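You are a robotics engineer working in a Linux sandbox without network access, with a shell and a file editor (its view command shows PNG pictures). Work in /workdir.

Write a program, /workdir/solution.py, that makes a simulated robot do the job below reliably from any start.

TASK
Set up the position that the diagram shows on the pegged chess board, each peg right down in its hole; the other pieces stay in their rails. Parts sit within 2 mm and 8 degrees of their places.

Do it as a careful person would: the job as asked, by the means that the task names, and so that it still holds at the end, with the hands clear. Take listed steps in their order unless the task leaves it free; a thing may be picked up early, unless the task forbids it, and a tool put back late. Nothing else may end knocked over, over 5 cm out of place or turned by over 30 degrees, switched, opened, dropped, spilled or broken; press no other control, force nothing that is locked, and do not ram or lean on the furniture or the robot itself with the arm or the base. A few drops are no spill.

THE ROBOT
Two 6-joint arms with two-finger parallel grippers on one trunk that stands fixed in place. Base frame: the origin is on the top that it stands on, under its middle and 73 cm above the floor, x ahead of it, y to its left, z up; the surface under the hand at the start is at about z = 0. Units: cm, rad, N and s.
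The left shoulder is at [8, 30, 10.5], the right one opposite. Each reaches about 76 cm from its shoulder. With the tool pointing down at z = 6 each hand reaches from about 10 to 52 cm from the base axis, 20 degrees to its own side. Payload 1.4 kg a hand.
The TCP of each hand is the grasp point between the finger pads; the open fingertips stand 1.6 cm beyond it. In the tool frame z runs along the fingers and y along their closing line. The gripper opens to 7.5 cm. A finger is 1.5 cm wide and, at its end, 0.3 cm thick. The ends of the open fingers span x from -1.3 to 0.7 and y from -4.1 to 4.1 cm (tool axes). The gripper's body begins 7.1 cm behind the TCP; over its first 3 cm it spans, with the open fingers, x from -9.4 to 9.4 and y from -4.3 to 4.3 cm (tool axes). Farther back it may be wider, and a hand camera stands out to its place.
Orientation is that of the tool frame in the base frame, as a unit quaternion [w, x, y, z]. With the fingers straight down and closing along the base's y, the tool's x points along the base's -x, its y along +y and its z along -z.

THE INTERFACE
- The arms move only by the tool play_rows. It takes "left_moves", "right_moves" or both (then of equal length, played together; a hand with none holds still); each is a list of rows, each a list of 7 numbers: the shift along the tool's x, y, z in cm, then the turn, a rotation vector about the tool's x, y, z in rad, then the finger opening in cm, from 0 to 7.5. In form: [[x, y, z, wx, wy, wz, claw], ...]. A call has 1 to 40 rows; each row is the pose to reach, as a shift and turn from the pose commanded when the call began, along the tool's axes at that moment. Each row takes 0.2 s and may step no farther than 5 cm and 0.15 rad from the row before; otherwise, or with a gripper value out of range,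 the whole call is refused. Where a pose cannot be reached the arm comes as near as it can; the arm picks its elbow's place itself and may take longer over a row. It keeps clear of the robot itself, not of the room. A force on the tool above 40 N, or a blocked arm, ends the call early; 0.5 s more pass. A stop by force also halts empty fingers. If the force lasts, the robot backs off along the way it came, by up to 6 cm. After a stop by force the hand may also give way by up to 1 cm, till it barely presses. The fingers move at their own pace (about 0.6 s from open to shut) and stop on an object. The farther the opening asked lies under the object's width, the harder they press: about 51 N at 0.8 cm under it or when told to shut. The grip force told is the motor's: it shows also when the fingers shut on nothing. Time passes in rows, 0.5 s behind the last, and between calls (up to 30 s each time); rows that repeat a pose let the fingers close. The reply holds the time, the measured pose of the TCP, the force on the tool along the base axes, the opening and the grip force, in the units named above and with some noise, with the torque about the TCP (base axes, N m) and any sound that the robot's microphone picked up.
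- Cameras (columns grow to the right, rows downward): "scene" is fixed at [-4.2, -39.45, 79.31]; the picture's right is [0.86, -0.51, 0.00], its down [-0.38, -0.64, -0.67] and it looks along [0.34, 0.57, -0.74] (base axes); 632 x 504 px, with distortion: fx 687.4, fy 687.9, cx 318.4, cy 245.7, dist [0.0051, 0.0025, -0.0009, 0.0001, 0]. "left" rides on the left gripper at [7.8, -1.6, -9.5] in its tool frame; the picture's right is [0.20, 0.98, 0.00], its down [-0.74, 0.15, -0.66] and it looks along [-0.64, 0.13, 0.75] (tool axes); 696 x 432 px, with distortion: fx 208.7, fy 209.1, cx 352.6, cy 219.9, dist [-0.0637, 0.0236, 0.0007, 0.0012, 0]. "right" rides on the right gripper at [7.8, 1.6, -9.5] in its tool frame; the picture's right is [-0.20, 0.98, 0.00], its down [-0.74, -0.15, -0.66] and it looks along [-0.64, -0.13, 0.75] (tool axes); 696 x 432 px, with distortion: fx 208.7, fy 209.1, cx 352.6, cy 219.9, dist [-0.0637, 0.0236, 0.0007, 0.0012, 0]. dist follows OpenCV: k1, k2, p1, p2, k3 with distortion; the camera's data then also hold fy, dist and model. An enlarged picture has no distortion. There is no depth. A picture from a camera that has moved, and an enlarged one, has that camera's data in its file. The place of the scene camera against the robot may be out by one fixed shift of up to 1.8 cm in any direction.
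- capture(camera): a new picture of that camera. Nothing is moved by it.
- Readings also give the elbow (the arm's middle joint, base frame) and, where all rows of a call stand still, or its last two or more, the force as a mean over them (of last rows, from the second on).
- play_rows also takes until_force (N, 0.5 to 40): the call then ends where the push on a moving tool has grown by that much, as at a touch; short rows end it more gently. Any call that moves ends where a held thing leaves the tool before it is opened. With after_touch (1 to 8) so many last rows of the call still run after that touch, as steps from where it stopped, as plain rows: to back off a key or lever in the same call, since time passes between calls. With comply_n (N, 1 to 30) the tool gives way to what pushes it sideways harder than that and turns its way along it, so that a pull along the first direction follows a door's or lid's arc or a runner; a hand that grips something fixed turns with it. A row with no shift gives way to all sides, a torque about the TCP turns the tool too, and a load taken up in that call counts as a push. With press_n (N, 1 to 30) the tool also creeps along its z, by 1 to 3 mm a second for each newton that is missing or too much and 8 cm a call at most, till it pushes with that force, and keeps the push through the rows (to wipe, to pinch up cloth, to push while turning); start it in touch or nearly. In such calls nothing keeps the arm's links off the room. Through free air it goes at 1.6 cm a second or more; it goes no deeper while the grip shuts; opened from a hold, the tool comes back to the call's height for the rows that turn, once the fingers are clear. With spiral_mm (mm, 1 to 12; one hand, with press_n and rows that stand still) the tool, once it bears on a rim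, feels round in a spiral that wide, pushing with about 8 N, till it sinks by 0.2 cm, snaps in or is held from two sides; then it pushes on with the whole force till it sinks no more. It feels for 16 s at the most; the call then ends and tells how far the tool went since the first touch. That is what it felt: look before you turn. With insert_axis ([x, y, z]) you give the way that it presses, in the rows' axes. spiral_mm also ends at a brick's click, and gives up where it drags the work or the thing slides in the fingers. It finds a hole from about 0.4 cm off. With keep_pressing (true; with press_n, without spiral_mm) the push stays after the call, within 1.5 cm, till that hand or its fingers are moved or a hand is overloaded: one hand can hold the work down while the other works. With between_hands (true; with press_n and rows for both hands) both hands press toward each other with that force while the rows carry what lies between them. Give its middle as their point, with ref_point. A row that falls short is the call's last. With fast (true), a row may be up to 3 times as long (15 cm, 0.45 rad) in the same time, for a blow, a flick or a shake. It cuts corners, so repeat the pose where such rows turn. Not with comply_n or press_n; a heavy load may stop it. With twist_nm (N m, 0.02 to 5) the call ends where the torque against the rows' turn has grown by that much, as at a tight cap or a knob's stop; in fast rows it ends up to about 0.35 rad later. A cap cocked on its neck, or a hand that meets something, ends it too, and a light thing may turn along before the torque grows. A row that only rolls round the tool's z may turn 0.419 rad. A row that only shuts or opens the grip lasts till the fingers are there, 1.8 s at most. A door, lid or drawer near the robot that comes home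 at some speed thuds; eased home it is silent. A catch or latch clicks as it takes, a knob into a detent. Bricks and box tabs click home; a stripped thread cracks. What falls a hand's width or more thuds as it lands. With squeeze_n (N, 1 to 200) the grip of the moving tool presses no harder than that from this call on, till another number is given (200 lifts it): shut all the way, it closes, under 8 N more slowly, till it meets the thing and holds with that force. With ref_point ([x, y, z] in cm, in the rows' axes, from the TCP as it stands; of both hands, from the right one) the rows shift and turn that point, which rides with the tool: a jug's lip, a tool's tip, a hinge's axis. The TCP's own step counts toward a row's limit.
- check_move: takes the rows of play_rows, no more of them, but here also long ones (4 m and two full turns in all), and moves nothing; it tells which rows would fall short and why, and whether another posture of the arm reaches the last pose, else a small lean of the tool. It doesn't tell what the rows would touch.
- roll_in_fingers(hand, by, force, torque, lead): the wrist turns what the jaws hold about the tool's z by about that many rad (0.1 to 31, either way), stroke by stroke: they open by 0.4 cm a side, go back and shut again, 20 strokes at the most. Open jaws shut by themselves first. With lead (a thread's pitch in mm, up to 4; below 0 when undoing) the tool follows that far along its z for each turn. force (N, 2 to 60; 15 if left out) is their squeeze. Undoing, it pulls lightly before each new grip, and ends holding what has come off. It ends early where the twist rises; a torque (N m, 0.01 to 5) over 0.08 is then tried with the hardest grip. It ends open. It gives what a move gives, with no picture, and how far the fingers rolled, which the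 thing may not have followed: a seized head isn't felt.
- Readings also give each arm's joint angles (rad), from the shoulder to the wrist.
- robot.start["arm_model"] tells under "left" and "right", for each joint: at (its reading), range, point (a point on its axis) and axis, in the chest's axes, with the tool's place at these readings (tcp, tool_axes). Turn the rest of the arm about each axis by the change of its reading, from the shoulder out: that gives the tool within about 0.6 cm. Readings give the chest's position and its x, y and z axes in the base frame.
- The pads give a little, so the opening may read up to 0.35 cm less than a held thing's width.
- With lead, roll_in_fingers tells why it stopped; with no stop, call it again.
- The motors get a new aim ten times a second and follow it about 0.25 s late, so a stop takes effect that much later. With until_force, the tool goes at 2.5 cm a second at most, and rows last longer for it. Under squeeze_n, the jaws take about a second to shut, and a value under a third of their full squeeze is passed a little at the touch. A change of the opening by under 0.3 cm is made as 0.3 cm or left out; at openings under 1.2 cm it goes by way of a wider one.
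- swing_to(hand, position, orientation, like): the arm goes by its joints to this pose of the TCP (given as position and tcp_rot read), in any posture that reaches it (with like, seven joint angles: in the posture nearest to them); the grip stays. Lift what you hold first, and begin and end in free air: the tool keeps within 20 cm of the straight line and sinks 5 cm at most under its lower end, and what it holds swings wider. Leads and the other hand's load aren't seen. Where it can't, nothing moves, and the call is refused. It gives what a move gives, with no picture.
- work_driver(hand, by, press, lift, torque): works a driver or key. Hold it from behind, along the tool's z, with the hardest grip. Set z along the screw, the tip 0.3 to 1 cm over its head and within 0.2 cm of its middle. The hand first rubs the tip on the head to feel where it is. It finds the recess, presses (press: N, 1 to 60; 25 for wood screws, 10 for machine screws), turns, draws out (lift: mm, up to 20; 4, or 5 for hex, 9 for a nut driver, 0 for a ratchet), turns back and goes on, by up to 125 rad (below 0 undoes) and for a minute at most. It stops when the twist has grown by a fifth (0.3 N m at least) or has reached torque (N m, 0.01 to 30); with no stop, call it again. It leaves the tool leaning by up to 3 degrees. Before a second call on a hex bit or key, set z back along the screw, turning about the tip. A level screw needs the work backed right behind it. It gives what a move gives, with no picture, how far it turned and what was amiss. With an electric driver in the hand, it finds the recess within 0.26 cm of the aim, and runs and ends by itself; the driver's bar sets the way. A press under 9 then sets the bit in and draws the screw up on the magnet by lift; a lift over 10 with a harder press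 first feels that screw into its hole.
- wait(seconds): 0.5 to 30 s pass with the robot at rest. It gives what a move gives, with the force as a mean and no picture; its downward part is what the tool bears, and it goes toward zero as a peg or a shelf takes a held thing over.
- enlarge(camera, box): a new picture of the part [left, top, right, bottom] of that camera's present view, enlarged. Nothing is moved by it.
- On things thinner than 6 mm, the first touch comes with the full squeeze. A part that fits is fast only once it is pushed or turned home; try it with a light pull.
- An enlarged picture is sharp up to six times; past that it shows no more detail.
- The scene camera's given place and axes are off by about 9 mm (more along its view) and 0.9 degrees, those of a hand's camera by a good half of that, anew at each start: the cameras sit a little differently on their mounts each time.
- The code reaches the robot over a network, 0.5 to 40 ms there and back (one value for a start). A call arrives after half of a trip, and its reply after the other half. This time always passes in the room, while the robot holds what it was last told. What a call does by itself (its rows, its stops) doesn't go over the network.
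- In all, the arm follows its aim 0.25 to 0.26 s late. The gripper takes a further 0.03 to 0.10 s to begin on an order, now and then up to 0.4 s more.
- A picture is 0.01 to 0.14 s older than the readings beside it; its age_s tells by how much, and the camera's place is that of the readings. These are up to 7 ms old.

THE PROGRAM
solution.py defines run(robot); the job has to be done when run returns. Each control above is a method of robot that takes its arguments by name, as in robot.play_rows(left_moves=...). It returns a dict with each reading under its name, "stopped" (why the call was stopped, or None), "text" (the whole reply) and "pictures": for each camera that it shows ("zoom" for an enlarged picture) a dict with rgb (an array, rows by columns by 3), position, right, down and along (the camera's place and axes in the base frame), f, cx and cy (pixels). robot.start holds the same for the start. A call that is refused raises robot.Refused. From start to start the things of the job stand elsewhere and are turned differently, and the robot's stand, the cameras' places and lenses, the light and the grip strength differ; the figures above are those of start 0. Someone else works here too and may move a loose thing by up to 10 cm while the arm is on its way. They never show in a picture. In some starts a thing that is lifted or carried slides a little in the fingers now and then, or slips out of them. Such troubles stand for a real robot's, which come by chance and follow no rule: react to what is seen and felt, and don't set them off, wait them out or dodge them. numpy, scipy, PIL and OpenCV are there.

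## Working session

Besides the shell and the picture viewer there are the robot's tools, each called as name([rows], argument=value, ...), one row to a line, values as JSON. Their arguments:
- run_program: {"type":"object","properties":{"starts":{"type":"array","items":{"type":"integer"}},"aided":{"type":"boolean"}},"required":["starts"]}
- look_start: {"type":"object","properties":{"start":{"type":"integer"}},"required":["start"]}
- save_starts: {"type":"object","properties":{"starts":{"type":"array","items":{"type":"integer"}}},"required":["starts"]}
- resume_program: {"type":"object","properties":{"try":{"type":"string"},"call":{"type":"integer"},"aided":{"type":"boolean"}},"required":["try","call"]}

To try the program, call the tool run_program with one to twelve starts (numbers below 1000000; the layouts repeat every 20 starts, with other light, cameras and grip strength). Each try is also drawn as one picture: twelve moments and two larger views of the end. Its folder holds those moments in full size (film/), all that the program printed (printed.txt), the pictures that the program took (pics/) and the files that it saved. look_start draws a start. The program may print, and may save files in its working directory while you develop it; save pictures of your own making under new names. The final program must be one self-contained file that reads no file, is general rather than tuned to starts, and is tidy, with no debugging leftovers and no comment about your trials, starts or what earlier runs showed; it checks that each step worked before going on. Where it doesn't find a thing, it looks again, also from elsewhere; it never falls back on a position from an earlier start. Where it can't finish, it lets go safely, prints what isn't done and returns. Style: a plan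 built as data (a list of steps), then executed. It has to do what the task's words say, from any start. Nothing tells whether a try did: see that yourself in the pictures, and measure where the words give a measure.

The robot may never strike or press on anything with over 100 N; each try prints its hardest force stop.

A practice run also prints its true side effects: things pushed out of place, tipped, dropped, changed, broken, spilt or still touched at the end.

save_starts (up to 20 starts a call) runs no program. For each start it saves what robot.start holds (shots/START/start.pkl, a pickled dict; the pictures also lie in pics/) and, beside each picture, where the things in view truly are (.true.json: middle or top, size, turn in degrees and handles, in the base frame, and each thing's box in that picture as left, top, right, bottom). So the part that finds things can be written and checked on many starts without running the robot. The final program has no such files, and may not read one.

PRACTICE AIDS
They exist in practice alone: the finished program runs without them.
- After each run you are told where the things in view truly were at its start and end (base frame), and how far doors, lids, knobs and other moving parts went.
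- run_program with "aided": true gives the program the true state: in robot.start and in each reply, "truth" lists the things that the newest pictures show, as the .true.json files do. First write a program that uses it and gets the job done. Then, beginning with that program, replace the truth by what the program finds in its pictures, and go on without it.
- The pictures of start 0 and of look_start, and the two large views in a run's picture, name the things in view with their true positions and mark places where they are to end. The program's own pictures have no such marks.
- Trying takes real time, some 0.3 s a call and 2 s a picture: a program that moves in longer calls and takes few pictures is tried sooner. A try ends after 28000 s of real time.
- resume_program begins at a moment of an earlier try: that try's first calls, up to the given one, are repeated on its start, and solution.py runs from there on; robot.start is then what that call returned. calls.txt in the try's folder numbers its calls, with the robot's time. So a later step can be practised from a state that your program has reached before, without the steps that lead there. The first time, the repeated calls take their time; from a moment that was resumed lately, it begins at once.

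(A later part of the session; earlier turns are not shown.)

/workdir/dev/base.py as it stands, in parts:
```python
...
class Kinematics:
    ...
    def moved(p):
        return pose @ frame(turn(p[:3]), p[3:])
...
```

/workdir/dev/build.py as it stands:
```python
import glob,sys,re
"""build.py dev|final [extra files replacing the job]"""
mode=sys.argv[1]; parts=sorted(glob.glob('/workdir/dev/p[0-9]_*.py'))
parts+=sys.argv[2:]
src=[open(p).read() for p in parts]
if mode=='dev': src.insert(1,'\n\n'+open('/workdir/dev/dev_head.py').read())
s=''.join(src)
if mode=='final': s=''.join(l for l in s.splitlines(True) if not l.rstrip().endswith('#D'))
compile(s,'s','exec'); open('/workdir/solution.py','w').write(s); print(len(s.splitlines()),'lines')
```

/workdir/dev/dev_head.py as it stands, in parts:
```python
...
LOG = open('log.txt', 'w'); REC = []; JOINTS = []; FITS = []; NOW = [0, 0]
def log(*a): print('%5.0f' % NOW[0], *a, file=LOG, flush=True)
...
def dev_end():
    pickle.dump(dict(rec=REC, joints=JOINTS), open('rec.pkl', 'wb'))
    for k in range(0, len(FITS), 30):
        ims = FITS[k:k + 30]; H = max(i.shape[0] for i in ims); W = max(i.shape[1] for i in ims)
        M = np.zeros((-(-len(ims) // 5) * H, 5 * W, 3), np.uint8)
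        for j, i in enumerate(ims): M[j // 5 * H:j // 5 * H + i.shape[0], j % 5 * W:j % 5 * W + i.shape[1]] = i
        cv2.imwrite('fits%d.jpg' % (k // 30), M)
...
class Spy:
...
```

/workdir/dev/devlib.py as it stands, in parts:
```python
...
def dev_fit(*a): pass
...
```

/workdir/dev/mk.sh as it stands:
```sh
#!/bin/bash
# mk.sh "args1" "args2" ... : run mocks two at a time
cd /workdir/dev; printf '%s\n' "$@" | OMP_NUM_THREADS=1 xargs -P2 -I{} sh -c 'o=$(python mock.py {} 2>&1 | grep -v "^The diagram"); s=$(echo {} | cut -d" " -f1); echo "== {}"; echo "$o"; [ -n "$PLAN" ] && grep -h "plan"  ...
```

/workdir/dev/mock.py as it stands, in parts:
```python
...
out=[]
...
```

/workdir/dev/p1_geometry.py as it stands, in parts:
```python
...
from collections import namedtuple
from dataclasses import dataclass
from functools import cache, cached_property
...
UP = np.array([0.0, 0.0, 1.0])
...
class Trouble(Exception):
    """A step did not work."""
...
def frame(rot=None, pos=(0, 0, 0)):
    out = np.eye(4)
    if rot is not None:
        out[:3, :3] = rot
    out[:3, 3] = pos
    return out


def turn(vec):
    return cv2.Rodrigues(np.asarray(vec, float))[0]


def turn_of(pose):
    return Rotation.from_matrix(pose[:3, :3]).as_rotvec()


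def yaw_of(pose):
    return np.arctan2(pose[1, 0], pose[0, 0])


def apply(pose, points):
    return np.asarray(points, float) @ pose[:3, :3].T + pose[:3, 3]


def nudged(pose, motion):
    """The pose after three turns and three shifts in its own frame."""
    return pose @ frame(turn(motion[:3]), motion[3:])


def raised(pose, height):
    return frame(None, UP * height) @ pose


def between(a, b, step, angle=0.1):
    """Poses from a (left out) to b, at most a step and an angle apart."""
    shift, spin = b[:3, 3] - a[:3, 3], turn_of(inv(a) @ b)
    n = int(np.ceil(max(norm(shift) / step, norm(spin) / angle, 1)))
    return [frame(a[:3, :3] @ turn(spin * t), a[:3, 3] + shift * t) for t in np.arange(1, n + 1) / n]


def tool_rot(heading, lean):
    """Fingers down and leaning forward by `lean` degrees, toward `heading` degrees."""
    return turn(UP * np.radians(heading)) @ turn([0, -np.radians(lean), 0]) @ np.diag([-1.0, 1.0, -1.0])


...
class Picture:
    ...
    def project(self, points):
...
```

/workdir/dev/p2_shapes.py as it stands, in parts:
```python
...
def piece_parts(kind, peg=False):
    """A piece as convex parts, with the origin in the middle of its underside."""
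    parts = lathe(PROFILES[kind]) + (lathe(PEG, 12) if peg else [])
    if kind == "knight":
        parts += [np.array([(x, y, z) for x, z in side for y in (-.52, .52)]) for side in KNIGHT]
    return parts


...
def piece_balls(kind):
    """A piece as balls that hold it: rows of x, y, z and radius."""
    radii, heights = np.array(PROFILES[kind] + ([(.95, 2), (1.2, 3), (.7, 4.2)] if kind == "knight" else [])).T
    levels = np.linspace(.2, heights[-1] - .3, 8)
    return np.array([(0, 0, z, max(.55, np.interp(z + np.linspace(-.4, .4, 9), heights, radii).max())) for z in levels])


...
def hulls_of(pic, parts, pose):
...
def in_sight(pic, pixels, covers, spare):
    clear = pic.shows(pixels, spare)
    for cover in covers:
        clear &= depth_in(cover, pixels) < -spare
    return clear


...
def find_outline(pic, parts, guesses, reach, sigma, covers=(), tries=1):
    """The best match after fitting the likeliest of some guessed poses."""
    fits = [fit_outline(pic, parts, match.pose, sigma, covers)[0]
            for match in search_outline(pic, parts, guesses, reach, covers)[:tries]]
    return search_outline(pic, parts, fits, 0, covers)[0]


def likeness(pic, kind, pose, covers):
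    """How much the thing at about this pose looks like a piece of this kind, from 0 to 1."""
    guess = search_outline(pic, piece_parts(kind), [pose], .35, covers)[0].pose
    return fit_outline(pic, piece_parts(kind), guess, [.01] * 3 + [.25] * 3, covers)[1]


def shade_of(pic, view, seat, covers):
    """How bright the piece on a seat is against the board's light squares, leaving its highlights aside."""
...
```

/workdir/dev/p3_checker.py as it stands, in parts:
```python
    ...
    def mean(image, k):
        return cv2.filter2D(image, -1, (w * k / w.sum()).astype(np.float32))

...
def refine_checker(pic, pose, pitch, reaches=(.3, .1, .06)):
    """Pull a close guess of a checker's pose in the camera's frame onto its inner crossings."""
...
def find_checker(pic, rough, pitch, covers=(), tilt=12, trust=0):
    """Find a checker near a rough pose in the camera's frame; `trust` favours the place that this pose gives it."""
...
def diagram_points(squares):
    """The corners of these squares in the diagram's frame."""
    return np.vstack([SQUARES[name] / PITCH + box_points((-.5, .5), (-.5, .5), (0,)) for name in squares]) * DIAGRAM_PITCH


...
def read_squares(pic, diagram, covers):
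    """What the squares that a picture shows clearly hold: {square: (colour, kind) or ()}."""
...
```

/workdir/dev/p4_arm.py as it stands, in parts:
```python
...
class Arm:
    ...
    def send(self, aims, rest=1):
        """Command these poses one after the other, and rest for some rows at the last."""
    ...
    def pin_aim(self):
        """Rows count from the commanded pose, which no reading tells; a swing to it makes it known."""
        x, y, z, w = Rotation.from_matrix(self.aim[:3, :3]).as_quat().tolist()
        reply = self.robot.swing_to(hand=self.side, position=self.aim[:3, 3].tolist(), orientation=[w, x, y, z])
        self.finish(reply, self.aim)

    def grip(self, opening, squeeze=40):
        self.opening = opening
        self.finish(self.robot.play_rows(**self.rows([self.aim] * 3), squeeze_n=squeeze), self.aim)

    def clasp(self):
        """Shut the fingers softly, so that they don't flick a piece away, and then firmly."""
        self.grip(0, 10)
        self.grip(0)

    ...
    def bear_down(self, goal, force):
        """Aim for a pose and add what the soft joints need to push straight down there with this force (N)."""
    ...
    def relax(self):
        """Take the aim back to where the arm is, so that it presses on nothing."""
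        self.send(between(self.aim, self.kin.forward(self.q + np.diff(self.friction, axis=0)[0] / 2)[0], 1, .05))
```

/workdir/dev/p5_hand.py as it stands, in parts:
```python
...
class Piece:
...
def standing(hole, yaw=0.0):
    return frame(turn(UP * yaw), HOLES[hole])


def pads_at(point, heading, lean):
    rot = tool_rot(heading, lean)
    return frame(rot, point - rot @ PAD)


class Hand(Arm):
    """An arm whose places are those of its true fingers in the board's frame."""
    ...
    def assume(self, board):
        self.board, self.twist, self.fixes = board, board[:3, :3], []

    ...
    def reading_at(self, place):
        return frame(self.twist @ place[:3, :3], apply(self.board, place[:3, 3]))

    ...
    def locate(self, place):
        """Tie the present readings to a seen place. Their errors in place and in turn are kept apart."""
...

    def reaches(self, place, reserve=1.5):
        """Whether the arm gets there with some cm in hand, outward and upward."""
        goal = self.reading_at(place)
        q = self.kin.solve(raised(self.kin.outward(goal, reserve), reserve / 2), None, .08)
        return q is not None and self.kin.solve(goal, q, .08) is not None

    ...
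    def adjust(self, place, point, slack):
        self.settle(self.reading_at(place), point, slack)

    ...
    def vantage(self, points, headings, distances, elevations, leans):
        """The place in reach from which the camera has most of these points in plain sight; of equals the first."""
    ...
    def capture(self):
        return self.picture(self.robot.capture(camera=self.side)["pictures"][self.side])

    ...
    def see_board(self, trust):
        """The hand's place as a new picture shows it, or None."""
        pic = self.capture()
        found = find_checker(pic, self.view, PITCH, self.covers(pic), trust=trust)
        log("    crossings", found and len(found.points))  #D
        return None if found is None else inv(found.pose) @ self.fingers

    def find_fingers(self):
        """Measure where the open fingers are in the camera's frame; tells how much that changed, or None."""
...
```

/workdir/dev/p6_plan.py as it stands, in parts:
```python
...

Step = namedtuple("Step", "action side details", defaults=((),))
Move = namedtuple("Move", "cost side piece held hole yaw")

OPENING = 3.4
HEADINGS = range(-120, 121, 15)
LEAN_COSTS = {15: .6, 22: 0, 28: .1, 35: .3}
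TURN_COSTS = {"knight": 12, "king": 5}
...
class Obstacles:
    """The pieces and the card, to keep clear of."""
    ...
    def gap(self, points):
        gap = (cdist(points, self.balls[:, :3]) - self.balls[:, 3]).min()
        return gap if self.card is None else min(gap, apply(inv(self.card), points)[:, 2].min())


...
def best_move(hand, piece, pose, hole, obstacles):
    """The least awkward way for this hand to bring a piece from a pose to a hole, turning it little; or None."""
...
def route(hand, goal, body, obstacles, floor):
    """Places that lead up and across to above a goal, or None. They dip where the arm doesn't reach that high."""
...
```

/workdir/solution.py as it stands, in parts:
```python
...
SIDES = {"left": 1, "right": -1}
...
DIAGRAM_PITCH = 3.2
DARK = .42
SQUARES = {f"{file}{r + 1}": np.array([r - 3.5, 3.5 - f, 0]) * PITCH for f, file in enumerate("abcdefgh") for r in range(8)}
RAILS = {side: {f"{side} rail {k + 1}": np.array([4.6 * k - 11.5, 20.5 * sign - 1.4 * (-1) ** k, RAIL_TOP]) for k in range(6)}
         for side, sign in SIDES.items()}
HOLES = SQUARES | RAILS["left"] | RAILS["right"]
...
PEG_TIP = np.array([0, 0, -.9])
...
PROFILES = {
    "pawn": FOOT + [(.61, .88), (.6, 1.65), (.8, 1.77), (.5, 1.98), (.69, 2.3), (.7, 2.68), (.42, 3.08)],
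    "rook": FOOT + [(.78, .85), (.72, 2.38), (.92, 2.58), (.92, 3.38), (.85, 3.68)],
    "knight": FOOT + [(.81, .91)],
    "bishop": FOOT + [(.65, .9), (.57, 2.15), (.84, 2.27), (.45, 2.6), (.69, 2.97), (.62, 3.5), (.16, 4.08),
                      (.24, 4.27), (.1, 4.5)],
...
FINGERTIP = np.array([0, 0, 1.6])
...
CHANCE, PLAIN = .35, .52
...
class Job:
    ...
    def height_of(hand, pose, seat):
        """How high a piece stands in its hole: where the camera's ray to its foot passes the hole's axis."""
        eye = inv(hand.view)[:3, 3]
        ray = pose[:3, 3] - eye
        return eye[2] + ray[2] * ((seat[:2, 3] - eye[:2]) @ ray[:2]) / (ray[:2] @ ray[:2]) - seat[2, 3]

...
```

```bash
cd /workdir/dev && cat > p7_job.py <<'EOF'


# ---------------------------------------------------------------- the job

# Places of the left hand (base frame) with heading and lean; the right hand's are their mirror images.
REST = ((33, 40, 20), 20, 25)
LOOKOUTS = [((30, 17, 19), -40, 20), ((30, 27, 19), -20, 20), ((28, 6, 19), -55, 22), ((23, 20, 19), -30, 20),
            ((38, 12, 19), -35, 28)]
RAIL_VIEWS = [((80, 65, 50), (40, 45)), ((65, 50, 80), (30, 35)), ((50, 65, 80), (52, 47))]  # headings, elevations
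CARD = frame(turn([0, -np.radians(60), 0]), (25, 0, 11))  # about where the diagram leans behind the board
PATIENCE = 7  # troubles after which a piece is given up

PREPARATION = [Step("rise", "left"), Step("rise", "right"), Step("rest", "right"),
               Step("survey", "left"), Step("check_fingers", "left"), Step("read_diagram", "left"),
               Step("name_pieces", "left"), Step("rest", "left"),
               Step("survey", "right"), Step("check_fingers", "right"), Step("name_pieces", "right")]
SECOND_LOOK = [Step("name_pieces", "right"), Step("rest", "right"), Step("survey", "left"), Step("name_pieces", "left")]


class Job:
    def __init__(self, robot):
        self.hands = {side: Hand(robot, side) for side in SIDES}
        self.faults = (Trouble, robot.Refused, np.linalg.LinAlgError)
        self.pieces, self.wanted, self.card, self.active, self.inspected = [], {}, None, "left", True

    # ---- plans

    def other(self, hand):
        return self.hands["right" if hand.side == "left" else "left"]

    def obstacles(self, without=None):
        return Obstacles({piece: piece.pose for piece in self.pieces if piece is not without}, self.card)

    def duties(self):
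        """Pairs of a square and the piece that has yet to go there; None where there is no such piece."""
        free = [piece for piece in self.pieces if self.wanted.get(piece.hole) != (piece.colour, piece.kind)]
        free.sort(key=lambda piece: piece.hole is not None)
        for square, name in self.wanted.items():
            if not any(piece.hole == square and (piece.colour, piece.kind) == name for piece in self.pieces):
                piece = next((piece for piece in free if (piece.colour, piece.kind) == name), None)
                free = [other for other in free if other is not piece]
                yield square, piece

    def moves_for(self, piece, square, poses):
        """One move, or two by way of a free square where no hand reaches both ends."""
        obstacles, pose = Obstacles({p: poses[p] for p in poses if p is not piece}, self.card), poses[piece]
        holder = [hand for hand in self.hands.values() if hand.piece is piece]
        hands = holder or sorted(self.hands.values(), key=lambda hand: -hand.sign * pose[1, 3])
        for hand in hands:
            if move := best_move(hand, piece, pose, square, obstacles):
                return [move]
        free = [name for name in SQUARES if name not in self.wanted and obstacles.gap(SQUARES[name][None]) > 2.5]
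        middle = (pose[:3, 3] + SQUARES[square]) / 2 - (4, 0, 0)
        for relay in sorted(free, key=lambda name: norm(SQUARES[name] - middle))[:16:3]:
            first = best_move(hands[0], piece, pose, relay, obstacles)
            second = first and best_move(self.other(hands[0]), piece, standing(relay, first.yaw), square, obstacles)
            if second:
                return [first, second]
        return []

    def plan(self):
        """The steps that are left. Each hand fills its far squares first, so that its view stays free."""
        def order(duty):
            square, piece = duty
            side, (x, y, _) = "left" if piece.pose[1, 3] > 0 else "right", SQUARES[square]
            return piece is not held, piece.troubles > 2, side != active, SIDES[side] * y - .4 * x

        steps, active, poses = [], self.active, {piece: piece.pose for piece in self.pieces}
        held = self.hands[active].piece
        duties = [(square, piece) for square, piece in self.duties()
                  if piece and piece.pose is not None and piece.troubles < PATIENCE]
        for square, piece in sorted(duties, key=order):
            for move in self.moves_for(piece, square, poses):
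                log("plan", piece, move.side, move.hole, "cost %.1f lean %.0f" % (move.cost, np.degrees(np.arccos(-move.held[2, 2]))), np.degrees([yaw_of(p @ inv(move.held) @ frame(turn(UP * np.pi))) for p in (poses[piece], standing(move.hole, move.yaw))]))  #D
                if move.side != active:
                    steps += [Step("rest", active), Step("survey", move.side)]
                actions = ["pick", "carry", "insert", "release"][self.hands[move.side].piece is piece:]
                steps += [Step(action, move.side, move) for action in actions]
                active, poses[piece] = move.side, standing(move.hole, move.yaw)
        if held and not (steps and steps[0].action == "carry"):
            return [Step("let_go", self.active)]
        return steps + [Step("inspect", active)] if steps or not self.inspected else []

    # ---- getting about

    def look(self, hand, needed=True):
        place = hand.see_board(trust=4)
        if place is None and needed:
            raise Trouble(f"the {hand.side} camera lost the board")
        if place is not None and hand.locate(place):
            raise Trouble("the board is not where it was")
        return place is not None

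    def go_over(self, hand, goal):
        """Travel to a safe height over a place, by way of a lookout if there is no straight way."""
        body, obstacles = hand.body(hand.width, hand.piece and hand.piece.kind, hand.held), self.obstacles(hand.piece)
        floor = 3.5 if hand.piece else 7.5
        for stop in (goal, hand.post(*LOOKOUTS[0]), goal):
            if way := route(hand, stop, body, obstacles, floor):
                start = hand.place
                hand.move(*[raised(start, h) for h in (.5, 1, 1.6) if h < way[0][2, 3] - start[2, 3]], *way)
                if stop is goal:
                    return
        raise Trouble(f"the {hand.side} hand finds no free way")

    def rise(self, hand):
        hand.send(between(hand.pose, frame(tool_rot(0, 20), hand.pose[:3, 3] + (-2, 0, 6)), 2.5))
        hand.pin_aim()

    def rest(self, hand):
        self.go_over(hand, hand.post(*REST))

    # ---- finding out

    def survey(self, hand):
        for post in LOOKOUTS:
            self.go_over(hand, hand.post(*post))
            if (place := hand.see_board(trust=0)) is not None:
                hand.locate(place)
                if not self.other(hand).fixes or norm(hand.board[:3, 3] - self.other(hand).board[:3, 3]) > 5:
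                    self.other(hand).assume(hand.board)
                return
        raise Trouble("the board is nowhere to be seen")

    def check_fingers(self, hand):
        """Measure the fingers against several backgrounds, till two measures agree."""
        changes = []
        for heading, lean in ((35, 25), (20, 30), (50, 22), (30, 15), (5, 25), (40, 35)):
            place = pads_at(np.array([-.4, 3.2 * hand.sign, 12.4]), -heading * hand.sign, lean)
            if hand.reaches(place):
                self.go_over(hand, place)
                changes += [change for change in [hand.find_fingers()] if change is not None]
                if len(changes) > 1 and changes[-1] < .2:
                    return self.look(hand)
        raise Trouble(f"the {hand.side} fingers can't be made out")

    def read_diagram(self, hand):
        """Read the card in close-ups, from further sides while any square is unclear."""
        squares = {}
        for heading in (10, 22, 0, 30, -10):
            card = CARD if self.card is None else self.card
            unread = diagram_points(set(SQUARES) - set(squares))
            self.go_over(hand, hand.vantage(apply(card, unread), -hand.sign * (heading + np.array([0, 8, -8])),
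                                            (44, 50, 38), (18, 12, 24), (52, 56, 60, 48, 44)))
            pic = hand.capture()
            found = find_checker(pic, hand.view @ card, DIAGRAM_PITCH, hand.covers(pic), tilt=35)
            self.card = inv(hand.view) @ found.pose if found else self.card
            for ranks in ("1234", "5678") if found else ():
                half = {square for square in SQUARES if square[1] in ranks}
                if half - set(squares):
                    pic = hand.close_up(apply(hand.view @ self.card, diagram_points(half)), 1.2)
                    if close := refine_checker(pic, hand.view @ self.card, DIAGRAM_PITCH):
                        squares |= read_squares(pic, close.pose, hand.covers(pic))
            if len(squares) == len(SQUARES):
                self.wanted = {square: name for square, name in sorted(squares.items()) if name}
                print("The diagram shows:", ", ".join(f"{c} {k} {square}" for square, (c, k) in self.wanted.items()))
                return
        raise Trouble("the diagram can't be read")

    def name_pieces(self, hand):
        """Tell the pieces in this hand's rail by their outlines: from further sides in doubt or at a second look."""
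        holes = list(RAILS[hand.side])
        again = any(piece.hole in holes for piece in self.pieces)
        axes = np.array([np.linspace(HOLES[hole], HOLES[hole] + 6 * UP, 7) for hole in holes])
        guesses = [(kind, 0) for kind in PROFILES] + [("knight", k * np.pi / 2) for k in (1, 2, 3)]
        sums, weights = np.zeros((len(holes), 1 + len(guesses))), np.full((len(holes), 1), 1e-6)
        for headings, elevations in RAIL_VIEWS:
            self.go_over(hand, hand.vantage(axes[:, ::6].reshape(-1, 3), -hand.sign * np.array(headings), (19, 23, 27),
                                            elevations, (33, 26, 40, 20)))
            self.look(hand)
            for part in np.array_split(range(len(holes)), 2):
                pic = hand.close_up(apply(hand.view, axes[part].reshape(-1, 3)), 1.5)
                view, covers = hand.view, hand.covers(pic)
                for k in part:
                    weight = in_sight(pic, pic.project(apply(view, axes[k])), covers, 3).mean() ** 3
                    scores = [likeness(pic, kind, view @ standing(holes[k], yaw), covers) for kind, yaw in guesses]
                    sums[k] += weight * np.array([shade_of(pic, view, HOLES[holes[k]], covers), *scores])
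                    weights[k] += weight
            shades, scores = np.hsplit(sums / weights, [1])
            margins = np.diff(np.sort(scores))[:, -1:]
            log("  rail", scores, shades.T, weights.T, margins.T)  #D
            if not again and ((margins > .15) & (abs(shades - DARK) > .05) & (weights > .5)).all():
                break
        self.pieces = [piece for piece in self.pieces if piece.hole not in holes]
        for hole, shade, score in zip(holes, shades, scores):
            kind, yaw = guesses[score.argmax()]
            if score.max() > .4:
                self.pieces.append(Piece("black" if shade < DARK else "white", kind, standing(hole, yaw), hole, yaw))
        log("  pieces", [str(p) for p in self.pieces])  #D

    def close_up(self, hand, piece, pose, margin):
        """An enlarged picture of a piece at about this pose, and what hides parts of it there."""
        pic = hand.close_up(apply(hand.view @ pose, np.vstack(piece_parts(piece.kind, True))), margin)
        covers = hand.covers(pic)
        for other in self.pieces:
            if other is not piece and other.pose is not None:
                middle = apply(hand.view @ other.pose, 2 * UP)
                if 3 < middle[2] and norm(middle) < norm(apply(hand.view @ pose, 2 * UP)):
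                    covers += hulls_of(pic, [np.vstack(piece_parts(other.kind))], hand.view @ other.pose)
        return pic, covers

    def measure(self, hand, piece, seat, reach, sigma):
        """The pose of a piece that stands within `reach` cm of a seat, or None."""
        pic, covers = self.close_up(hand, piece, seat, reach + .2)
        match = find_outline(pic, piece_parts(piece.kind), [hand.view @ seat], reach, sigma, covers)
        change = inv(seat) @ inv(hand.view) @ match.pose  #D
        log("    measure", piece, "support %.2f E %.1f" % match[1:], "at", (seat @ change)[:3, 3], "off", (seat @ change)[:3, 3] - seat[:3, 3], np.degrees(turn_of(change)))  #D
        dev_fit(pic, piece_parts(piece.kind), match.pose, covers, f"{piece.kind} {match.support:.2f} {match.evidence:.1f}")  #D
        return inv(hand.view) @ match.pose if match.support > PLAIN else None

    def measure_height(self, hand, piece):
        """How far a piece stands proud of its hole; infinite if it isn't seen there."""
        pose = self.measure(hand, piece, piece.pose, .6, [.03, .03, .05, .04, .04, .3])
        return np.inf if pose is None else hand.height_of(pose, piece.pose)

    def measure_held(self, hand, peg=True):
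        """Measure how the piece lies in the fingers, allowing for a slide or a pivot, and give its pose."""
        piece = hand.piece
        if hand.width < EMPTY:
            raise Trouble(f"{piece} is out of the fingers")
        pic, covers = self.close_up(hand, piece, hand.place @ hand.held, .7)
        eye = inv(hand.fingers)[:3, 3]
        sightline = hand.fingers @ frame(turn([0, np.arctan2(-eye[0], -eye[2]), 0]))
        held = inv(sightline) @ hand.fingers @ hand.held
        parts = [apply(held, part) for part in piece_parts(piece.kind, peg)]
        tilts = [nudged(sightline, [0, 0, np.radians(tilt), 0, 0, 0]) for tilt in (0, -2, 2, -4, 4, -6, 6, -8, 8)]
        match = find_outline(pic, parts, tilts, .25, [.03, .06, .03, .3, .1, .2], covers)
        base = match.pose if match.support > PLAIN else sightline
        slides = [nudged(base, [0, np.radians(pivot), 0, 0, 0, depth])
                  for pivot, depth in product(range(-40, 41, 8), (-.6, 0, .6))]
        slid = find_outline(pic, parts, slides, 1.2, [.03, .1, .03, .4, .1, .4], covers, tries=3)
        log("    held %.2f %.1f" % match[1:], (inv(sightline) @ match.pose)[:3, 3], np.degrees(turn_of(inv(sightline) @ match.pose)), "slid %.2f %.1f" % slid[1:], (inv(sightline) @ slid.pose)[:3, 3], np.degrees(turn_of(inv(sightline) @ slid.pose)), "w", hand.width)  #D
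        if slid.evidence > match.evidence + .7:
            log("    SLID")  #D
            match = slid
        dev_fit(pic, parts, match.pose, covers, f"{piece.kind} {match.support:.2f} {match.evidence:.1f}")  #D
        if match.support < PLAIN:
            raise Trouble(f"{piece} can't be made out in the fingers")
        hand.held = inv(hand.fingers) @ match.pose @ held
        return hand.place @ hand.held

    def inspect(self, hand):
        """Look over the pieces on the board; one that isn't seen right down in its hole has to be set again."""
        self.inspected, doubtful = True, [piece for piece in self.pieces if piece.hole in SQUARES]
        for post in LOOKOUTS:
            self.go_over(hand, hand.post(*post))
            if self.look(hand, needed=False):
                doubtful = [piece for piece in doubtful if abs(self.measure_height(hand, piece)) > .18]
                log("  doubtful", [str(p) for p in doubtful])  #D
            if not doubtful:
                return
        for piece in doubtful:
            piece.hole, piece.troubles = None, piece.troubles + 2
        raise Trouble(f"{' and '.join(map(str, doubtful))} not seen in place")

    # ---- moving a piece

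    def sight(self, hand, piece, seat):
        """Fix the hand's place by the board or, where that is out of view, by the piece that stands before it."""
        by_board = self.look(hand, needed=False)
        reach = .5 if by_board else 1.8
        pose = self.measure(hand, piece, seat, reach, [.01 if by_board else .03] * 3 + [reach / 2] * 3)
        if pose is None:
            raise Trouble(f"{piece} is not in its hole")
        if not by_board:
            hand.locate(frame(None, seat[:3, 3] - pose[:3, 3]) @ hand.place)

    def pick(self, hand, move):
        piece, seat = move.piece, move.piece.pose
        place = seat @ inv(move.held)
        if hand.opening != OPENING:
            hand.grip(OPENING)
        self.go_over(hand, place)
        self.sight(hand, piece, seat)
        entry = raised(place, apply(seat, piece_balls(piece.kind)[-1, :3])[2] + .9 - apply(place, FINGERTIP)[2])
        hand.move(entry)
        hand.adjust(entry, FINGERTIP, .2)
        hand.move(place, step=1)
        for _ in range(3):
            hand.adjust(place, PAD, .1)
            self.sight(hand, piece, seat)
            miss = norm(apply(hand.place, PAD) - apply(place, PAD))
            if miss < .2:
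                break
        if miss > .5:
            raise Trouble(f"the fingers don't get down to {piece}")
        hand.clasp()
        if not EMPTY < hand.width < 2.5:
            raise Trouble(f"the fingers missed {piece}")
        hand.piece, hand.held, piece.hole = piece, inv(hand.place) @ seat, None
        self.measure_held(hand, peg=False)

    def carry(self, hand, move):
        self.go_over(hand, raised(standing(move.hole, move.yaw), 2) @ inv(hand.held))
        self.look(hand)
        self.measure_held(hand)

    def align(self, hand, seat):
        """Bring the peg's tip just over the hole."""
        hand.move(raised(seat, 1.9) @ inv(hand.held), step=1.5)
        hover = raised(seat, 1.2)
        for slack in (.1, .12, .12, .16, .2, .2):
            self.look(hand)
            miss = apply(self.measure_held(hand), PEG_TIP) - apply(hover, PEG_TIP)
            log("    peg miss", miss)  #D
            if norm(miss[:2]) < slack and miss[2] < .25:
                return
            hand.adjust(hover @ inv(hand.held), apply(hand.held, PEG_TIP), .06)

    def press_in(self, hand, seat, forces):
        """Lower the peg and press it home, harder while it stands proud; tells whether it went in."""
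        for force in forces:
            goal = seat @ inv(hand.held)
            hand.move(goal, step=.25)
            log("    lowered", (hand.place @ hand.held)[:3, 3] - seat[:3, 3], hand.force)  #D
            hand.bear_down(hand.reading_at(goal), force)
            log("    pressed", force, (hand.place @ hand.held)[:3, 3] - seat[:3, 3], np.degrees(turn_of(inv(goal) @ hand.place)), hand.force)  #D
            hand.relax()
            self.look(hand)
            pose = self.measure_held(hand, peg=False)
            height = hand.height_of(pose, seat)
            log("    height %.2f" % height, pose[:3, 3] - seat[:3, 3], "tilt %.1f" % np.degrees(np.arccos(pose[2, 2])))  #D
            if not .15 < height < .8:
                break
        return height < .3 and norm(pose[:3, 3] - seat[:3, 3]) < .6 and pose[2, 2] > .98

    def insert(self, hand, move):
        """A peg that misses its hole stands on the board, which tells how far its measured place is out."""
        aim = seat = standing(move.hole, move.yaw)
        for _ in range(4):
            self.align(hand, aim)
            if self.press_in(hand, aim, (3, 7, 14)):
                return
            eye, tip = inv(hand.view)[:3, 3], apply(hand.place @ hand.held, PEG_TIP)
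            error = (eye - tip) * tip[2] / (eye[2] - tip[2]) * (1, 1, 0)
            aim = frame(None, error.clip(-.3, .3) * (abs(tip[2]) < .4)) @ seat
            log("    MISSED", error)  #D
            hand.move(raised(hand.place, 1.3), step=.5)
        raise Trouble(f"the peg of {move.piece} doesn't go into {move.hole}")

    def release(self, hand, move):
        """Open the fingers and see that the piece is right down; if not, take it again and press harder."""
        piece, seat = move.piece, standing(move.hole, move.yaw)
        for force in (8, 16, None):
            hand.grip(OPENING)
            hand.piece, piece.pose, self.inspected = None, seat, False
            self.look(hand)
            height = self.measure_height(hand, piece)
            log("  released", piece, "height %.2f" % height)  #D
            if height < .12:
                piece.hole = move.hole
                return
            if height > 1 or not force:
                raise Trouble(f"{piece} is not right down in {move.hole}")
            hand.clasp()
            hand.piece, hand.held = piece, inv(hand.place) @ raised(seat, height)
            self.press_in(hand, seat, [force])

    def let_go(self, hand):
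        """Give up the held piece: lower it onto the nearest free hole and open the fingers there."""
        piece, pose, obstacles = hand.piece, hand.place @ hand.held, self.obstacles(hand.piece)
        free = [hole for hole in HOLES if obstacles.gap(HOLES[hole][None]) > 1]
        seat = standing(min(free, key=lambda hole: norm(HOLES[hole] - pose[:3, 3])), yaw_of(pose))
        with suppress(*self.faults):
            self.align(hand, seat)
        with suppress(*self.faults):
            hand.move(frame(None, seat[:3, 3] - (hand.place @ hand.held)[:3, 3]) @ hand.place, step=.4)
        hand.piece, piece.pose, piece.troubles = None, seat, piece.troubles + 1
        self.get_clear(hand)

    def get_clear(self, hand):
        """Stop pressing and rise. A piece that has left the fingers may have sunk into a hole right under it."""
        if hand.piece and hand.width < EMPTY:
            pose = hand.place @ hand.held
            hole = min(HOLES, key=lambda hole: norm(HOLES[hole] - pose[:3, 3]))
            hand.piece.pose = standing(hole, yaw_of(pose)) if norm(HOLES[hole] - pose[:3, 3]) < 2.5 else None
            hand.piece = None
        hand.relax()
        if not hand.piece:
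            hand.grip(max(OPENING, hand.width))
        for height in (9, 7, 5):
            place = raised(hand.place, max(height - apply(hand.place, FINGERTIP)[2], 0))
            if hand.reaches(place, 0):
                hand.move(place, step=1)
                break
        hand.pin_aim()
EOF
cat > p8_run.py <<'EOF'

    # ---- running

    def execute(self, steps):
        """Do the steps till one goes wrong; tells whether all worked."""
        for action, side, move in steps:
            log("STEP", action, side, *([move.piece, move.hole] if move else []))  #D
            self.active, hand = side, self.hands[side]
            try:
                getattr(self, action)(hand, *[move] if move else [])
            except self.faults as trouble:
                print(f"Trouble in step '{action}': {trouble}")
                log("TROUBLE", trouble)  #D
                hand.failures.append(hand.place)
                if move:
                    move.piece.troubles += 1
                if action not in ("get_clear", "survey"):
                    self.execute([Step("get_clear", side), Step("survey", side)])
                return False
        return True

    def insist(self, steps):
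        """Do the steps, each in up to three attempts; tells whether all worked."""
        return all(any(self.execute([step]) for _ in range(3)) for step in steps)


def run(robot):
    robot = Spy(robot)  #D
    job = Job(robot)
    if job.insist(PREPARATION):
        if not all(piece for _, piece in job.duties()):
            job.insist(SECOND_LOOK)
        for _ in range(40):
            if not (steps := job.plan()):
                break
            job.execute(steps)
    holding = job.hands[job.active].piece is not None
    job.insist([Step("let_go", job.active)] * holding + [Step("rest", job.active)])
    undone = [f"{' '.join(job.wanted[square])} on {square}" for square, _ in job.duties()]
    if not job.wanted:
        print("Not done: the diagram could not be read, so no piece was moved.")
    elif undone:
        print("Not done:", ", ".join(undone))
    else:
        print("The position is set up.")
    dev_end()  #D
EOF
python - <<'EOF'
def sub(f,a,b,n=1):
    s=open(f).read(); assert s.count(a)==n,(f,a,s.count(a))
    open(f,'w').write(s.replace(a,b))
sub('p6_plan.py','Step = namedtuple("Step", "action side details", defaults=((),))','Step = namedtuple("Step", "action side move", defaults=(None,))')
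sub('p6_plan.py','OPENING = 3.4\n','OPENING = 3.4\nEMPTY = .55  # fingers that are shut farther than this hold nothing\n')
sub('p1_geometry.py','from dataclasses import','from contextlib import suppress\nfrom dataclasses import')
sub('p5_hand.py','''    def reaches(self, place, reserve=1.5):''','''    def height_of(self, pose, seat):
        """How high a piece stands in its hole: where the camera's ray to its foot passes the hole's axis."""
        eye = inv(self.view)[:3, 3]
        ray = pose[:3, 3] - eye
        return eye[2] + ray[2] * ((seat[:2, 3] - eye[:2]) @ ray[:2]) / (ray[:2] @ ray[:2]) - seat[2, 3]

    def reaches(self, place, reserve=1.5):''')
s=open('build.py').read()
s=s.replace("if mode=='final':","if mode=='dev': s+='''\n_run=run\ndef run(robot):\n    try: _run(robot)\n    except Exception:\n        traceback.print_exc(file=LOG); print(traceback.format_exc()); dev_end()\n'''\nif mode=='final':")
open('build.py','w').write(s)
EOF
python build.py dev && ./mk.sh "0" "12"
```

```text
1446 lines
== 12
The position is set up.
END 12 t 215 calls 275 pics 131 real 68 wrook:d1 wpawn:b3 wking:g2 wknight:f4 bbishop:e6 bking:c7 bpawn:g6
== 0
The position is set up.
END 0 t 215 calls 294 pics 131 real 68 wrook:d1 wpawn:b3 wking:g2 wknight:f4 bbishop:e6 bking:c7 bpawn:g6
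```

```bash
cd /workdir/dev && tail -22 /workdir/tmp/mock0/log.txt; grep -A8 " rail " /workdir/tmp/mock0/log.txt | head -40
```

```text
  206     pressed 3 [ 0.04 -0.02 -0.01] [-0.88  1.65  0.38] [0 0 0]
  207     crossings 30
  207     look left tip [-4.31  7.46  1.11] jump [-0.01  0.    0.01] [-0.02  0.06  0.  ] F [0 0 0] w 1.43
  207     held 0.77 2.6 [-0.    0.    0.01] [ 0.03  0.14 -0.04] slid 0.78 2.7 [ 0.01 -0.01 -0.07] [-0.07 -0.67  0.04] w 1.43
  207     height 0.01 [ 0.03 -0.02 -0.01] tilt 1.9
  207 STEP release left the white pawn b3
  208     crossings 28
  208     look left tip [-4.31  7.47  1.11] jump [ 0.  0. -0.] [ 0.01 -0.02 -0.  ] F [0 0 0] w 3.4
  208     measure the white pawn support 0.82 E 6.1 at [-4.5  7.5 -0. ] off [ 0. -0. -0.] [-0.03  0.09 -0.56]
  208   released the white pawn height -0.00
  208 STEP inspect left
  211     crossings 40
  211     look left tip [-0.9   6.53 14.17] jump [-0.02  0.02 -0.02] [-0.27 -0.43 -0.03] F [0 0 0] w 3.4
  211     measure the white rook support 0.81 E 5.6 at [-10.5    1.5   -0.01] off [ 0.   -0.   -0.01] [ 0.04 -0.03  1.79]
  211     measure the white pawn support 0.80 E 6.3 at [-4.5  7.5 -0. ] off [ 0. -0. -0.] [ 0.07 -0.06  0.04]
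  211     measure the white king support 0.83 E 10.2 at [-7.5  -7.5  -0.01] off [ 0.   -0.   -0.01] [ 0.05 -0.   -0.21]
  211     measure the white knight support 0.85 E 6.2 at [-1.5 -4.5 -0. ] off [ 0. -0. -0.] [ 0.05 -0.02  0.19]
  211     measure the black bishop support 0.89 E 9.2 at [ 4.5 -1.5  0. ] off [ 0. -0.  0.] [-0.06 -0.07  0.16]
  211     measure the black king support 0.87 E 10.4 at [ 7.5  4.5 -0. ] off [ 0. -0. -0.] [-0.01 -0.03  0.11]
  211     measure the black pawn support 0.88 E 7.5 at [ 4.5 -7.5 -0. ] off [ 0. -0. -0.] [ 0.01  0.06 -0.06]
  211   doubtful []
  211 STEP rest left
   20   rail [[0.46 1.   0.5  0.42 0.35 0.36 0.51 0.44 0.53]
 [0.51 0.51 0.47 0.45 1.   0.62 0.55 0.49 0.57]
 [1.   0.51 0.43 0.47 0.41 0.36 0.57 0.46 0.6 ]
 [0.53 0.55 0.5  0.41 0.65 1.   0.55 0.47 0.58]
 [0.54 0.48 0.47 1.   0.4  0.32 0.44 0.44 0.46]
 [0.4  0.43 0.44 0.37 0.34 0.28 0.43 0.52 0.97]] [[0.99 0.99 1.02 0.99 0.99 0.99]] [[1. 1. 1. 1. 1. 1.]] [[0.47 0.38 0.4  0.35 0.46 0.45]]
   20   pieces ['the white rook', 'the white queen', 'the white pawn', 'the white king', 'the white bishop', 'the white knight']
   20 STEP rest left
   24 STEP survey right
--
   37   rail [[0.53 0.45 0.47 1.   0.34 0.32 0.48 0.44 0.47]
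 [0.49 1.   0.51 0.39 0.41 0.41 0.53 0.43 0.48]
 [0.49 0.53 0.5  0.42 0.64 1.   0.5  0.5  0.49]
 [0.49 0.5  0.43 0.4  0.42 0.38 1.   0.47 0.53]
 [1.   0.43 0.41 0.43 0.34 0.32 0.43 0.43 0.42]
 [0.51 0.46 0.44 0.44 1.   0.6  0.45 0.43 0.41]] [[0.12 0.12 0.12 0.12 0.12 0.12]] [[1. 1. 1. 1. 1. 1.]] [[0.47 0.47 0.36 0.47 0.57 0.4 ]]
   37   pieces ['the white rook', 'the white queen', 'the white pawn', 'the white king', 'the white bishop', 'the white knight', 'the black bishop', 'the black rook', 'the black king', 'the black knight', 'the black pawn', 'the black queen']
   37 plan the black king right c7 cost 2.4 lean 35 [30. 30.]
   37 plan the black bishop right e6 cost 1.5 lean 22 [15. 30.]
```

run_program(starts=[60,72,64,68])

```text
start 60: the program ran to its end; ended at 345 s after 330 calls; force stops 0; side effects: none; picture: runs/020_start60/film.png
truly, at the start (base frame, cm): pegged chess board middle [31.7, 10.0, 2.1], turned -90.0 degrees; pegged white rook middle [20.2, 29.1, 4.5], turned -90.0 degrees; pegged white pawn middle [29.4, 29.1, 4.2], turned -90.0 degrees; pegged white king middle [34.0, 31.9, 5.6], turned -90.0 degrees; pegged white knight middle [43.2, 31.8, 4.8], turned -90.0 degrees; pegged black king middle [29.4, -11.9, 5.6], turned 90.0 degrees; pegged black pawn middle [38.6, -11.9, 4.2], turned 90.0 degrees; pegged white bishop middle [38.6, 29.1, 4.9], turned -90.0 degrees; peg rail middle [31.7, 30.5, 2.0], turned -90.0 degrees; pegged white queen middle [24.8, 31.9, 5.1], turned -90.0 degrees; pegged black queen middle [43.2, -9.1, 5.1], turned 90.0 degrees; pegged black knight middle [34.0, -9.0, 4.8], turned 90.0 degrees; peg rail middle [31.7, -10.5, 2.0], turned -90.0 degrees; chess project board middle [32.2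, 10.0, 0.5], turned -90.0 degrees; chess diagram middle [60.3, 11.9, 13.3], turned -89.0 degrees
truly, at the end (base frame, cm): pegged chess board middle [31.7, 10.0, 2.1], turned -90.0 degrees; pegged white rook middle [21.2, 11.5, 4.7], turned -91.0 degrees; pegged white pawn middle [27.2, 17.5, 4.4], turned -90.0 degrees; pegged white king middle [24.2, 2.5, 5.8], turned -91.0 degrees; pegged white knight middle [30.2, 5.4, 5.0], turned -91.0 degrees; pegged black bishop middle [36.2, 8.5, 5.1], turned 107.0 degrees; pegged black king middle [39.2, 14.5, 5.8], turned 89.0 degrees; pegged black pawn middle [36.2, 2.5, 4.4], turned 90.0 degrees; pegged white queen middle [24.8, 31.9, 5.1], turned -90.0 degrees; pegged white bishop middle [38.6, 29.1, 4.9], turned -90.0 degrees; peg rail middle [31.7, 30.5, 2.0], turned -90.0 degrees; pegged black knight middle [34.0, -9.0, 4.8], turned 90.0 degrees; peg rail middle [31.7, -10.5, 2.0], turned -90.0 degrees; pegged black rook middle [24.8, -9.1, 4.5], turned 90.0 degrees; pegged black queen middle [43.2, -9.1, 5.1], turned 90.0 degrees; chess project board middle [32.2, 10.0, 0.5], turned -90.0 degrees
The diagram shows: white pawn b3, black king c7, white rook d1, black bishop e6, white knight f4, white king g2, black pawn g6
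The position is set up.

start 72: the program ran to its end; ended at 20 s after 16 calls; force stops 0; side effects: none; picture: runs/020_start72/film.png
truly, at the start (base frame, cm): pegged chess board middle [36.7, -10.0, 2.1], turned -90.0 degrees; pegged white rook middle [25.2, 9.1, 4.5], turned -90.0 degrees; pegged white pawn middle [34.4, 9.1, 4.2], turned -90.0 degrees; pegged white king middle [39.0, 11.9, 5.6], turned -90.0 degrees; pegged white knight middle [48.2, 11.8, 4.8], turned -90.0 degrees; pegged black bishop middle [25.2, -31.9, 4.9], turned 90.0 degrees; pegged black king middle [34.4, -31.9, 5.6], turned 90.0 degrees; pegged black pawn middle [43.6, -31.9, 4.2], turned 90.0 degrees; pegged black knight middle [39.0, -29.0, 4.8], turned 90.0 degrees; peg rail middle [36.7, -30.5, 2.0], turned -90.0 degrees; pegged black queen middle [48.2, -29.1, 5.1], turned 90.0 degrees; pegged black rook middle [29.8, -29.1, 4.5], turned 90.0 degrees; pegged white queen middle [29.8, 11.9, 5.1], turned -90.0 degrees; peg rail middle [36.7, 10.5, 2.0], turned -90.0 degrees; pegged white bishop middle [43.6, 9.1, 4.9], turned -90.0 degrees; chess project board middle [37.2, -10.0, 0.5], turned -90.0 degrees
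truly, at the end (base frame, cm): pegged chess board middle [36.7, -10.0, 2.1], turned -90.0 degrees; pegged white rook middle [25.2, 9.1, 4.5], turned -90.0 degrees; pegged white pawn middle [34.4, 9.1, 4.2], turned -90.0 degrees; pegged white king middle [39.0, 11.9, 5.6], turned -90.0 degrees; pegged white knight middle [48.2, 11.8, 4.8], turned -90.0 degrees; pegged black bishop middle [25.2, -31.9, 4.9], turned 90.0 degrees; pegged black king middle [34.4, -31.9, 5.6], turned 90.0 degrees; pegged black pawn middle [43.6, -31.9, 4.2], turned 90.0 degrees; pegged black rook middle [29.8, -29.1, 4.5], turned 90.0 degrees; pegged black knight middle [39.0, -29.0, 4.8], turned 90.0 degrees; peg rail middle [36.7, -30.5, 2.0], turned -90.0 degrees; pegged black queen middle [48.2, -29.1, 5.1], turned 90.0 degrees; pegged white queen middle [29.8, 11.9, 5.1], turned -90.0 degrees; pegged white bishop middle [43.6, 9.1, 4.9], turned -90.0 degrees; peg rail middle [36.7, 10.5, 2.0], turned -90.0 degrees; chess project board middle [37.2, -10.0, 0.5], turned -90.0 degrees
Traceback (most recent call last):
  File "solution.py", line 1444, in run
    try: _run(robot)
         ~~~~^^^^^^^
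  File "solution.py", line 1424, in run
    if job.insist(PREPARATION):
       ~~~~~~~~~~^^^^^^^^^^^^^
  File "solution.py", line 1418, in insist
    return all(any(self.execute([step]) for _ in range(3)) for step in steps)
  File "solution.py", line 1418, in <genexpr>
    return all(any(self.execute([step]) for _ in range(3)) for step in steps)
               ~~~^^^^^^^^^^^^^^^^^^^^^^^^^^^^^^^^^^^^^^^^
  File "solution.py", line 1418, in <genexpr>
    return all(any(self.execute([step]) for _ in range(3)) for step in steps)
                   ~~~~~~~~~~~~^^^^^^^^
  File "solution.py", line 1404, in execute
    getattr(self, action)(hand, *[move] if move else [])
    ~~~~~~~~~~~~~~~~~~~~~^^^^^^^^^^^^^^^^^^^^^^^^^^^^^^^
  File "solution.py", line 1151, in read_diagram
    self.go_over(hand, hand.vantage(apply(card, unread), -hand.sign * (heading + np.array([0, 8, -8])),
    ~~~~~~~~~~~~^^^^^^^^^^^^^^^^^^^^^^^^^^^^^^^^^^^^^^^^^^^^^^^^^^^^^^^^^^^^^^^^^^^^^^^^^^^^^^^^^^^^^^^
  File "solution.py", line 1107, in go_over
    if way := route(hand, stop, body, obstacles, floor):
              ~~~~~^^^^^^^^^^^^^^^^^^^^^^^^^^^^^^^^^^^^
  File "solution.py", line 1004, in route
    for k, place in enumerate(way):
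                              ^^^
UnboundLocalError: cannot access local variable 'way' where it is not associated with a value

start 64: the program ran to its end; ended at 298 s after 293 calls; force stops 0; side effects: none; picture: runs/020_start64/film.png
truly, at the start (base frame, cm): pegged chess board middle [31.7, -5.0, 2.1], turned -90.0 degrees; pegged white rook middle [20.2, 14.1, 4.5], turned -90.0 degrees; pegged white pawn middle [29.4, 14.1, 4.2], turned -90.0 degrees; pegged white king middle [34.0, 16.9, 5.6], turned -90.0 degrees; pegged white knight middle [43.2, 16.8, 4.8], turned -90.0 degrees; pegged black bishop middle [20.2, -26.9, 4.9], turned 90.0 degrees; pegged black king middle [29.4, -26.9, 5.6], turned 90.0 degrees; pegged black pawn middle [38.6, -26.9, 4.2], turned 90.0 degrees; pegged black queen middle [43.2, -24.1, 5.1], turned 90.0 degrees; pegged black knight middle [34.0, -24.0, 4.8], turned 90.0 degrees; peg rail middle [31.7, -25.5, 2.0], turned -90.0 degrees; pegged white bishop middle [38.6, 14.1, 4.9], turned -90.0 degrees; pegged black rook middle [24.8, -24.1, 4.5], turned 90.0 degrees; peg rail middle [31.7, 15.5, 2.0], turned -90.0 degrees; pegged white queen middle [24.8, 16.9, 5.1], turned -90.0 degrees; chess project board middle [32.2, -5.0, 0.5], turned -90.0 degrees
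truly, at the end (base frame, cm): pegged chess board middle [31.7, -5.0, 2.1], turned -90.0 degrees; pegged white rook middle [21.2, -3.5, 4.7], turned -88.0 degrees; pegged white pawn middle [27.2, 2.5, 4.4], turned -91.0 degrees; pegged white king middle [24.2, -12.5, 5.8], turned -90.0 degrees; pegged white knight middle [30.2, -9.6, 5.0], turned -90.0 degrees; pegged black bishop middle [36.2, -6.5, 5.1], turned 90.0 degrees; pegged black king middle [39.2, -0.5, 5.8], turned 90.0 degrees; pegged black pawn middle [36.2, -12.5, 4.4], turned 90.0 degrees; pegged black knight middle [34.0, -24.0, 4.8], turned 90.0 degrees; peg rail middle [31.7, -25.5, 2.0], turned -90.0 degrees; pegged black rook middle [24.8, -24.1, 4.5], turned 90.0 degrees; pegged black queen middle [43.2, -24.1, 5.1], turned 90.0 degrees; pegged white queen middle [24.8, 16.9, 5.1], turned -90.0 degrees; peg rail middle [31.7, 15.5, 2.0], turned -90.0 degrees; pegged white bishop middle [38.6, 14.1, 4.9], turned -90.0 degrees; chess project board middle [32.2, -5.0, 0.5], turned -90.0 degrees
The diagram shows: white pawn b3, black king c7, white rook d1, black bishop e6, white knight f4, white king g2, black pawn g6
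The position is set up.

start 68: the program ran to its end; ended at 341 s after 325 calls; force stops 0; side effects: none; picture: runs/020_start68/film.png
truly, at the start (base frame, cm): pegged chess board middle [36.7, 5.0, 2.1], turned -90.0 degrees; pegged white rook middle [25.2, 24.1, 4.5], turned -90.0 degrees; pegged white pawn middle [34.4, 24.1, 4.2], turned -90.0 degrees; pegged white king middle [39.0, 26.9, 5.6], turned -90.0 degrees; pegged white knight middle [48.2, 26.8, 4.8], turned -90.0 degrees; pegged black king middle [34.4, -16.9, 5.6], turned 90.0 degrees; pegged black pawn middle [43.6, -16.9, 4.2], turned 90.0 degrees; pegged white bishop middle [43.6, 24.1, 4.9], turned -90.0 degrees; peg rail middle [36.7, 25.5, 2.0], turned -90.0 degrees; pegged white queen middle [29.8, 26.9, 5.1], turned -90.0 degrees; pegged black knight middle [39.0, -14.0, 4.8], turned 90.0 degrees; peg rail middle [36.7, -15.5, 2.0], turned -90.0 degrees; pegged black queen middle [48.2, -14.1, 5.1], turned 90.0 degrees; pegged black rook middle [29.8, -14.1, 4.5], turned 90.0 degrees; chess project board middle [37.2, 5.0, 0.5], turned -90.0 degrees; chess diagram middle [65.3, 6.7, 13.3], turned -90.0 degrees
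truly, at the end (base frame, cm): pegged chess board middle [36.7, 5.0, 2.1], turned -90.0 degrees; pegged white rook middle [26.2, 6.5, 4.7], turned -90.0 degrees; pegged white pawn middle [32.2, 12.5, 4.4], turned -91.0 degrees; pegged white king middle [29.2, -2.5, 5.8], turned -90.0 degrees; pegged white knight middle [35.2, 0.4, 5.0], turned -90.0 degrees; pegged black bishop middle [41.2, 3.5, 5.1], turned 91.0 degrees; pegged black king middle [44.2, 9.5, 5.8], turned 88.0 degrees; pegged black pawn middle [41.2, -2.5, 4.4], turned 90.0 degrees; pegged white queen middle [29.8, 26.9, 5.1], turned -90.0 degrees; peg rail middle [36.7, 25.5, 2.0], turned -90.0 degrees; pegged white bishop middle [43.6, 24.1, 4.9], turned -90.0 degrees; pegged black rook middle [29.8, -14.1, 4.5], turned 90.0 degrees; pegged black knight middle [39.0, -14.0, 4.8], turned 90.0 degrees; peg rail middle [36.7, -15.5, 2.0], turned -90.0 degrees; pegged black queen middle [48.2, -14.1, 5.1], turned 90.0 degrees; chess project board middle [37.2, 5.0, 0.5], turned -90.0 degrees
The diagram shows: white pawn b3, black king c7, white rook d1, black bishop e6, white knight f4, white king g2, black pawn g6
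The position is set up.
```

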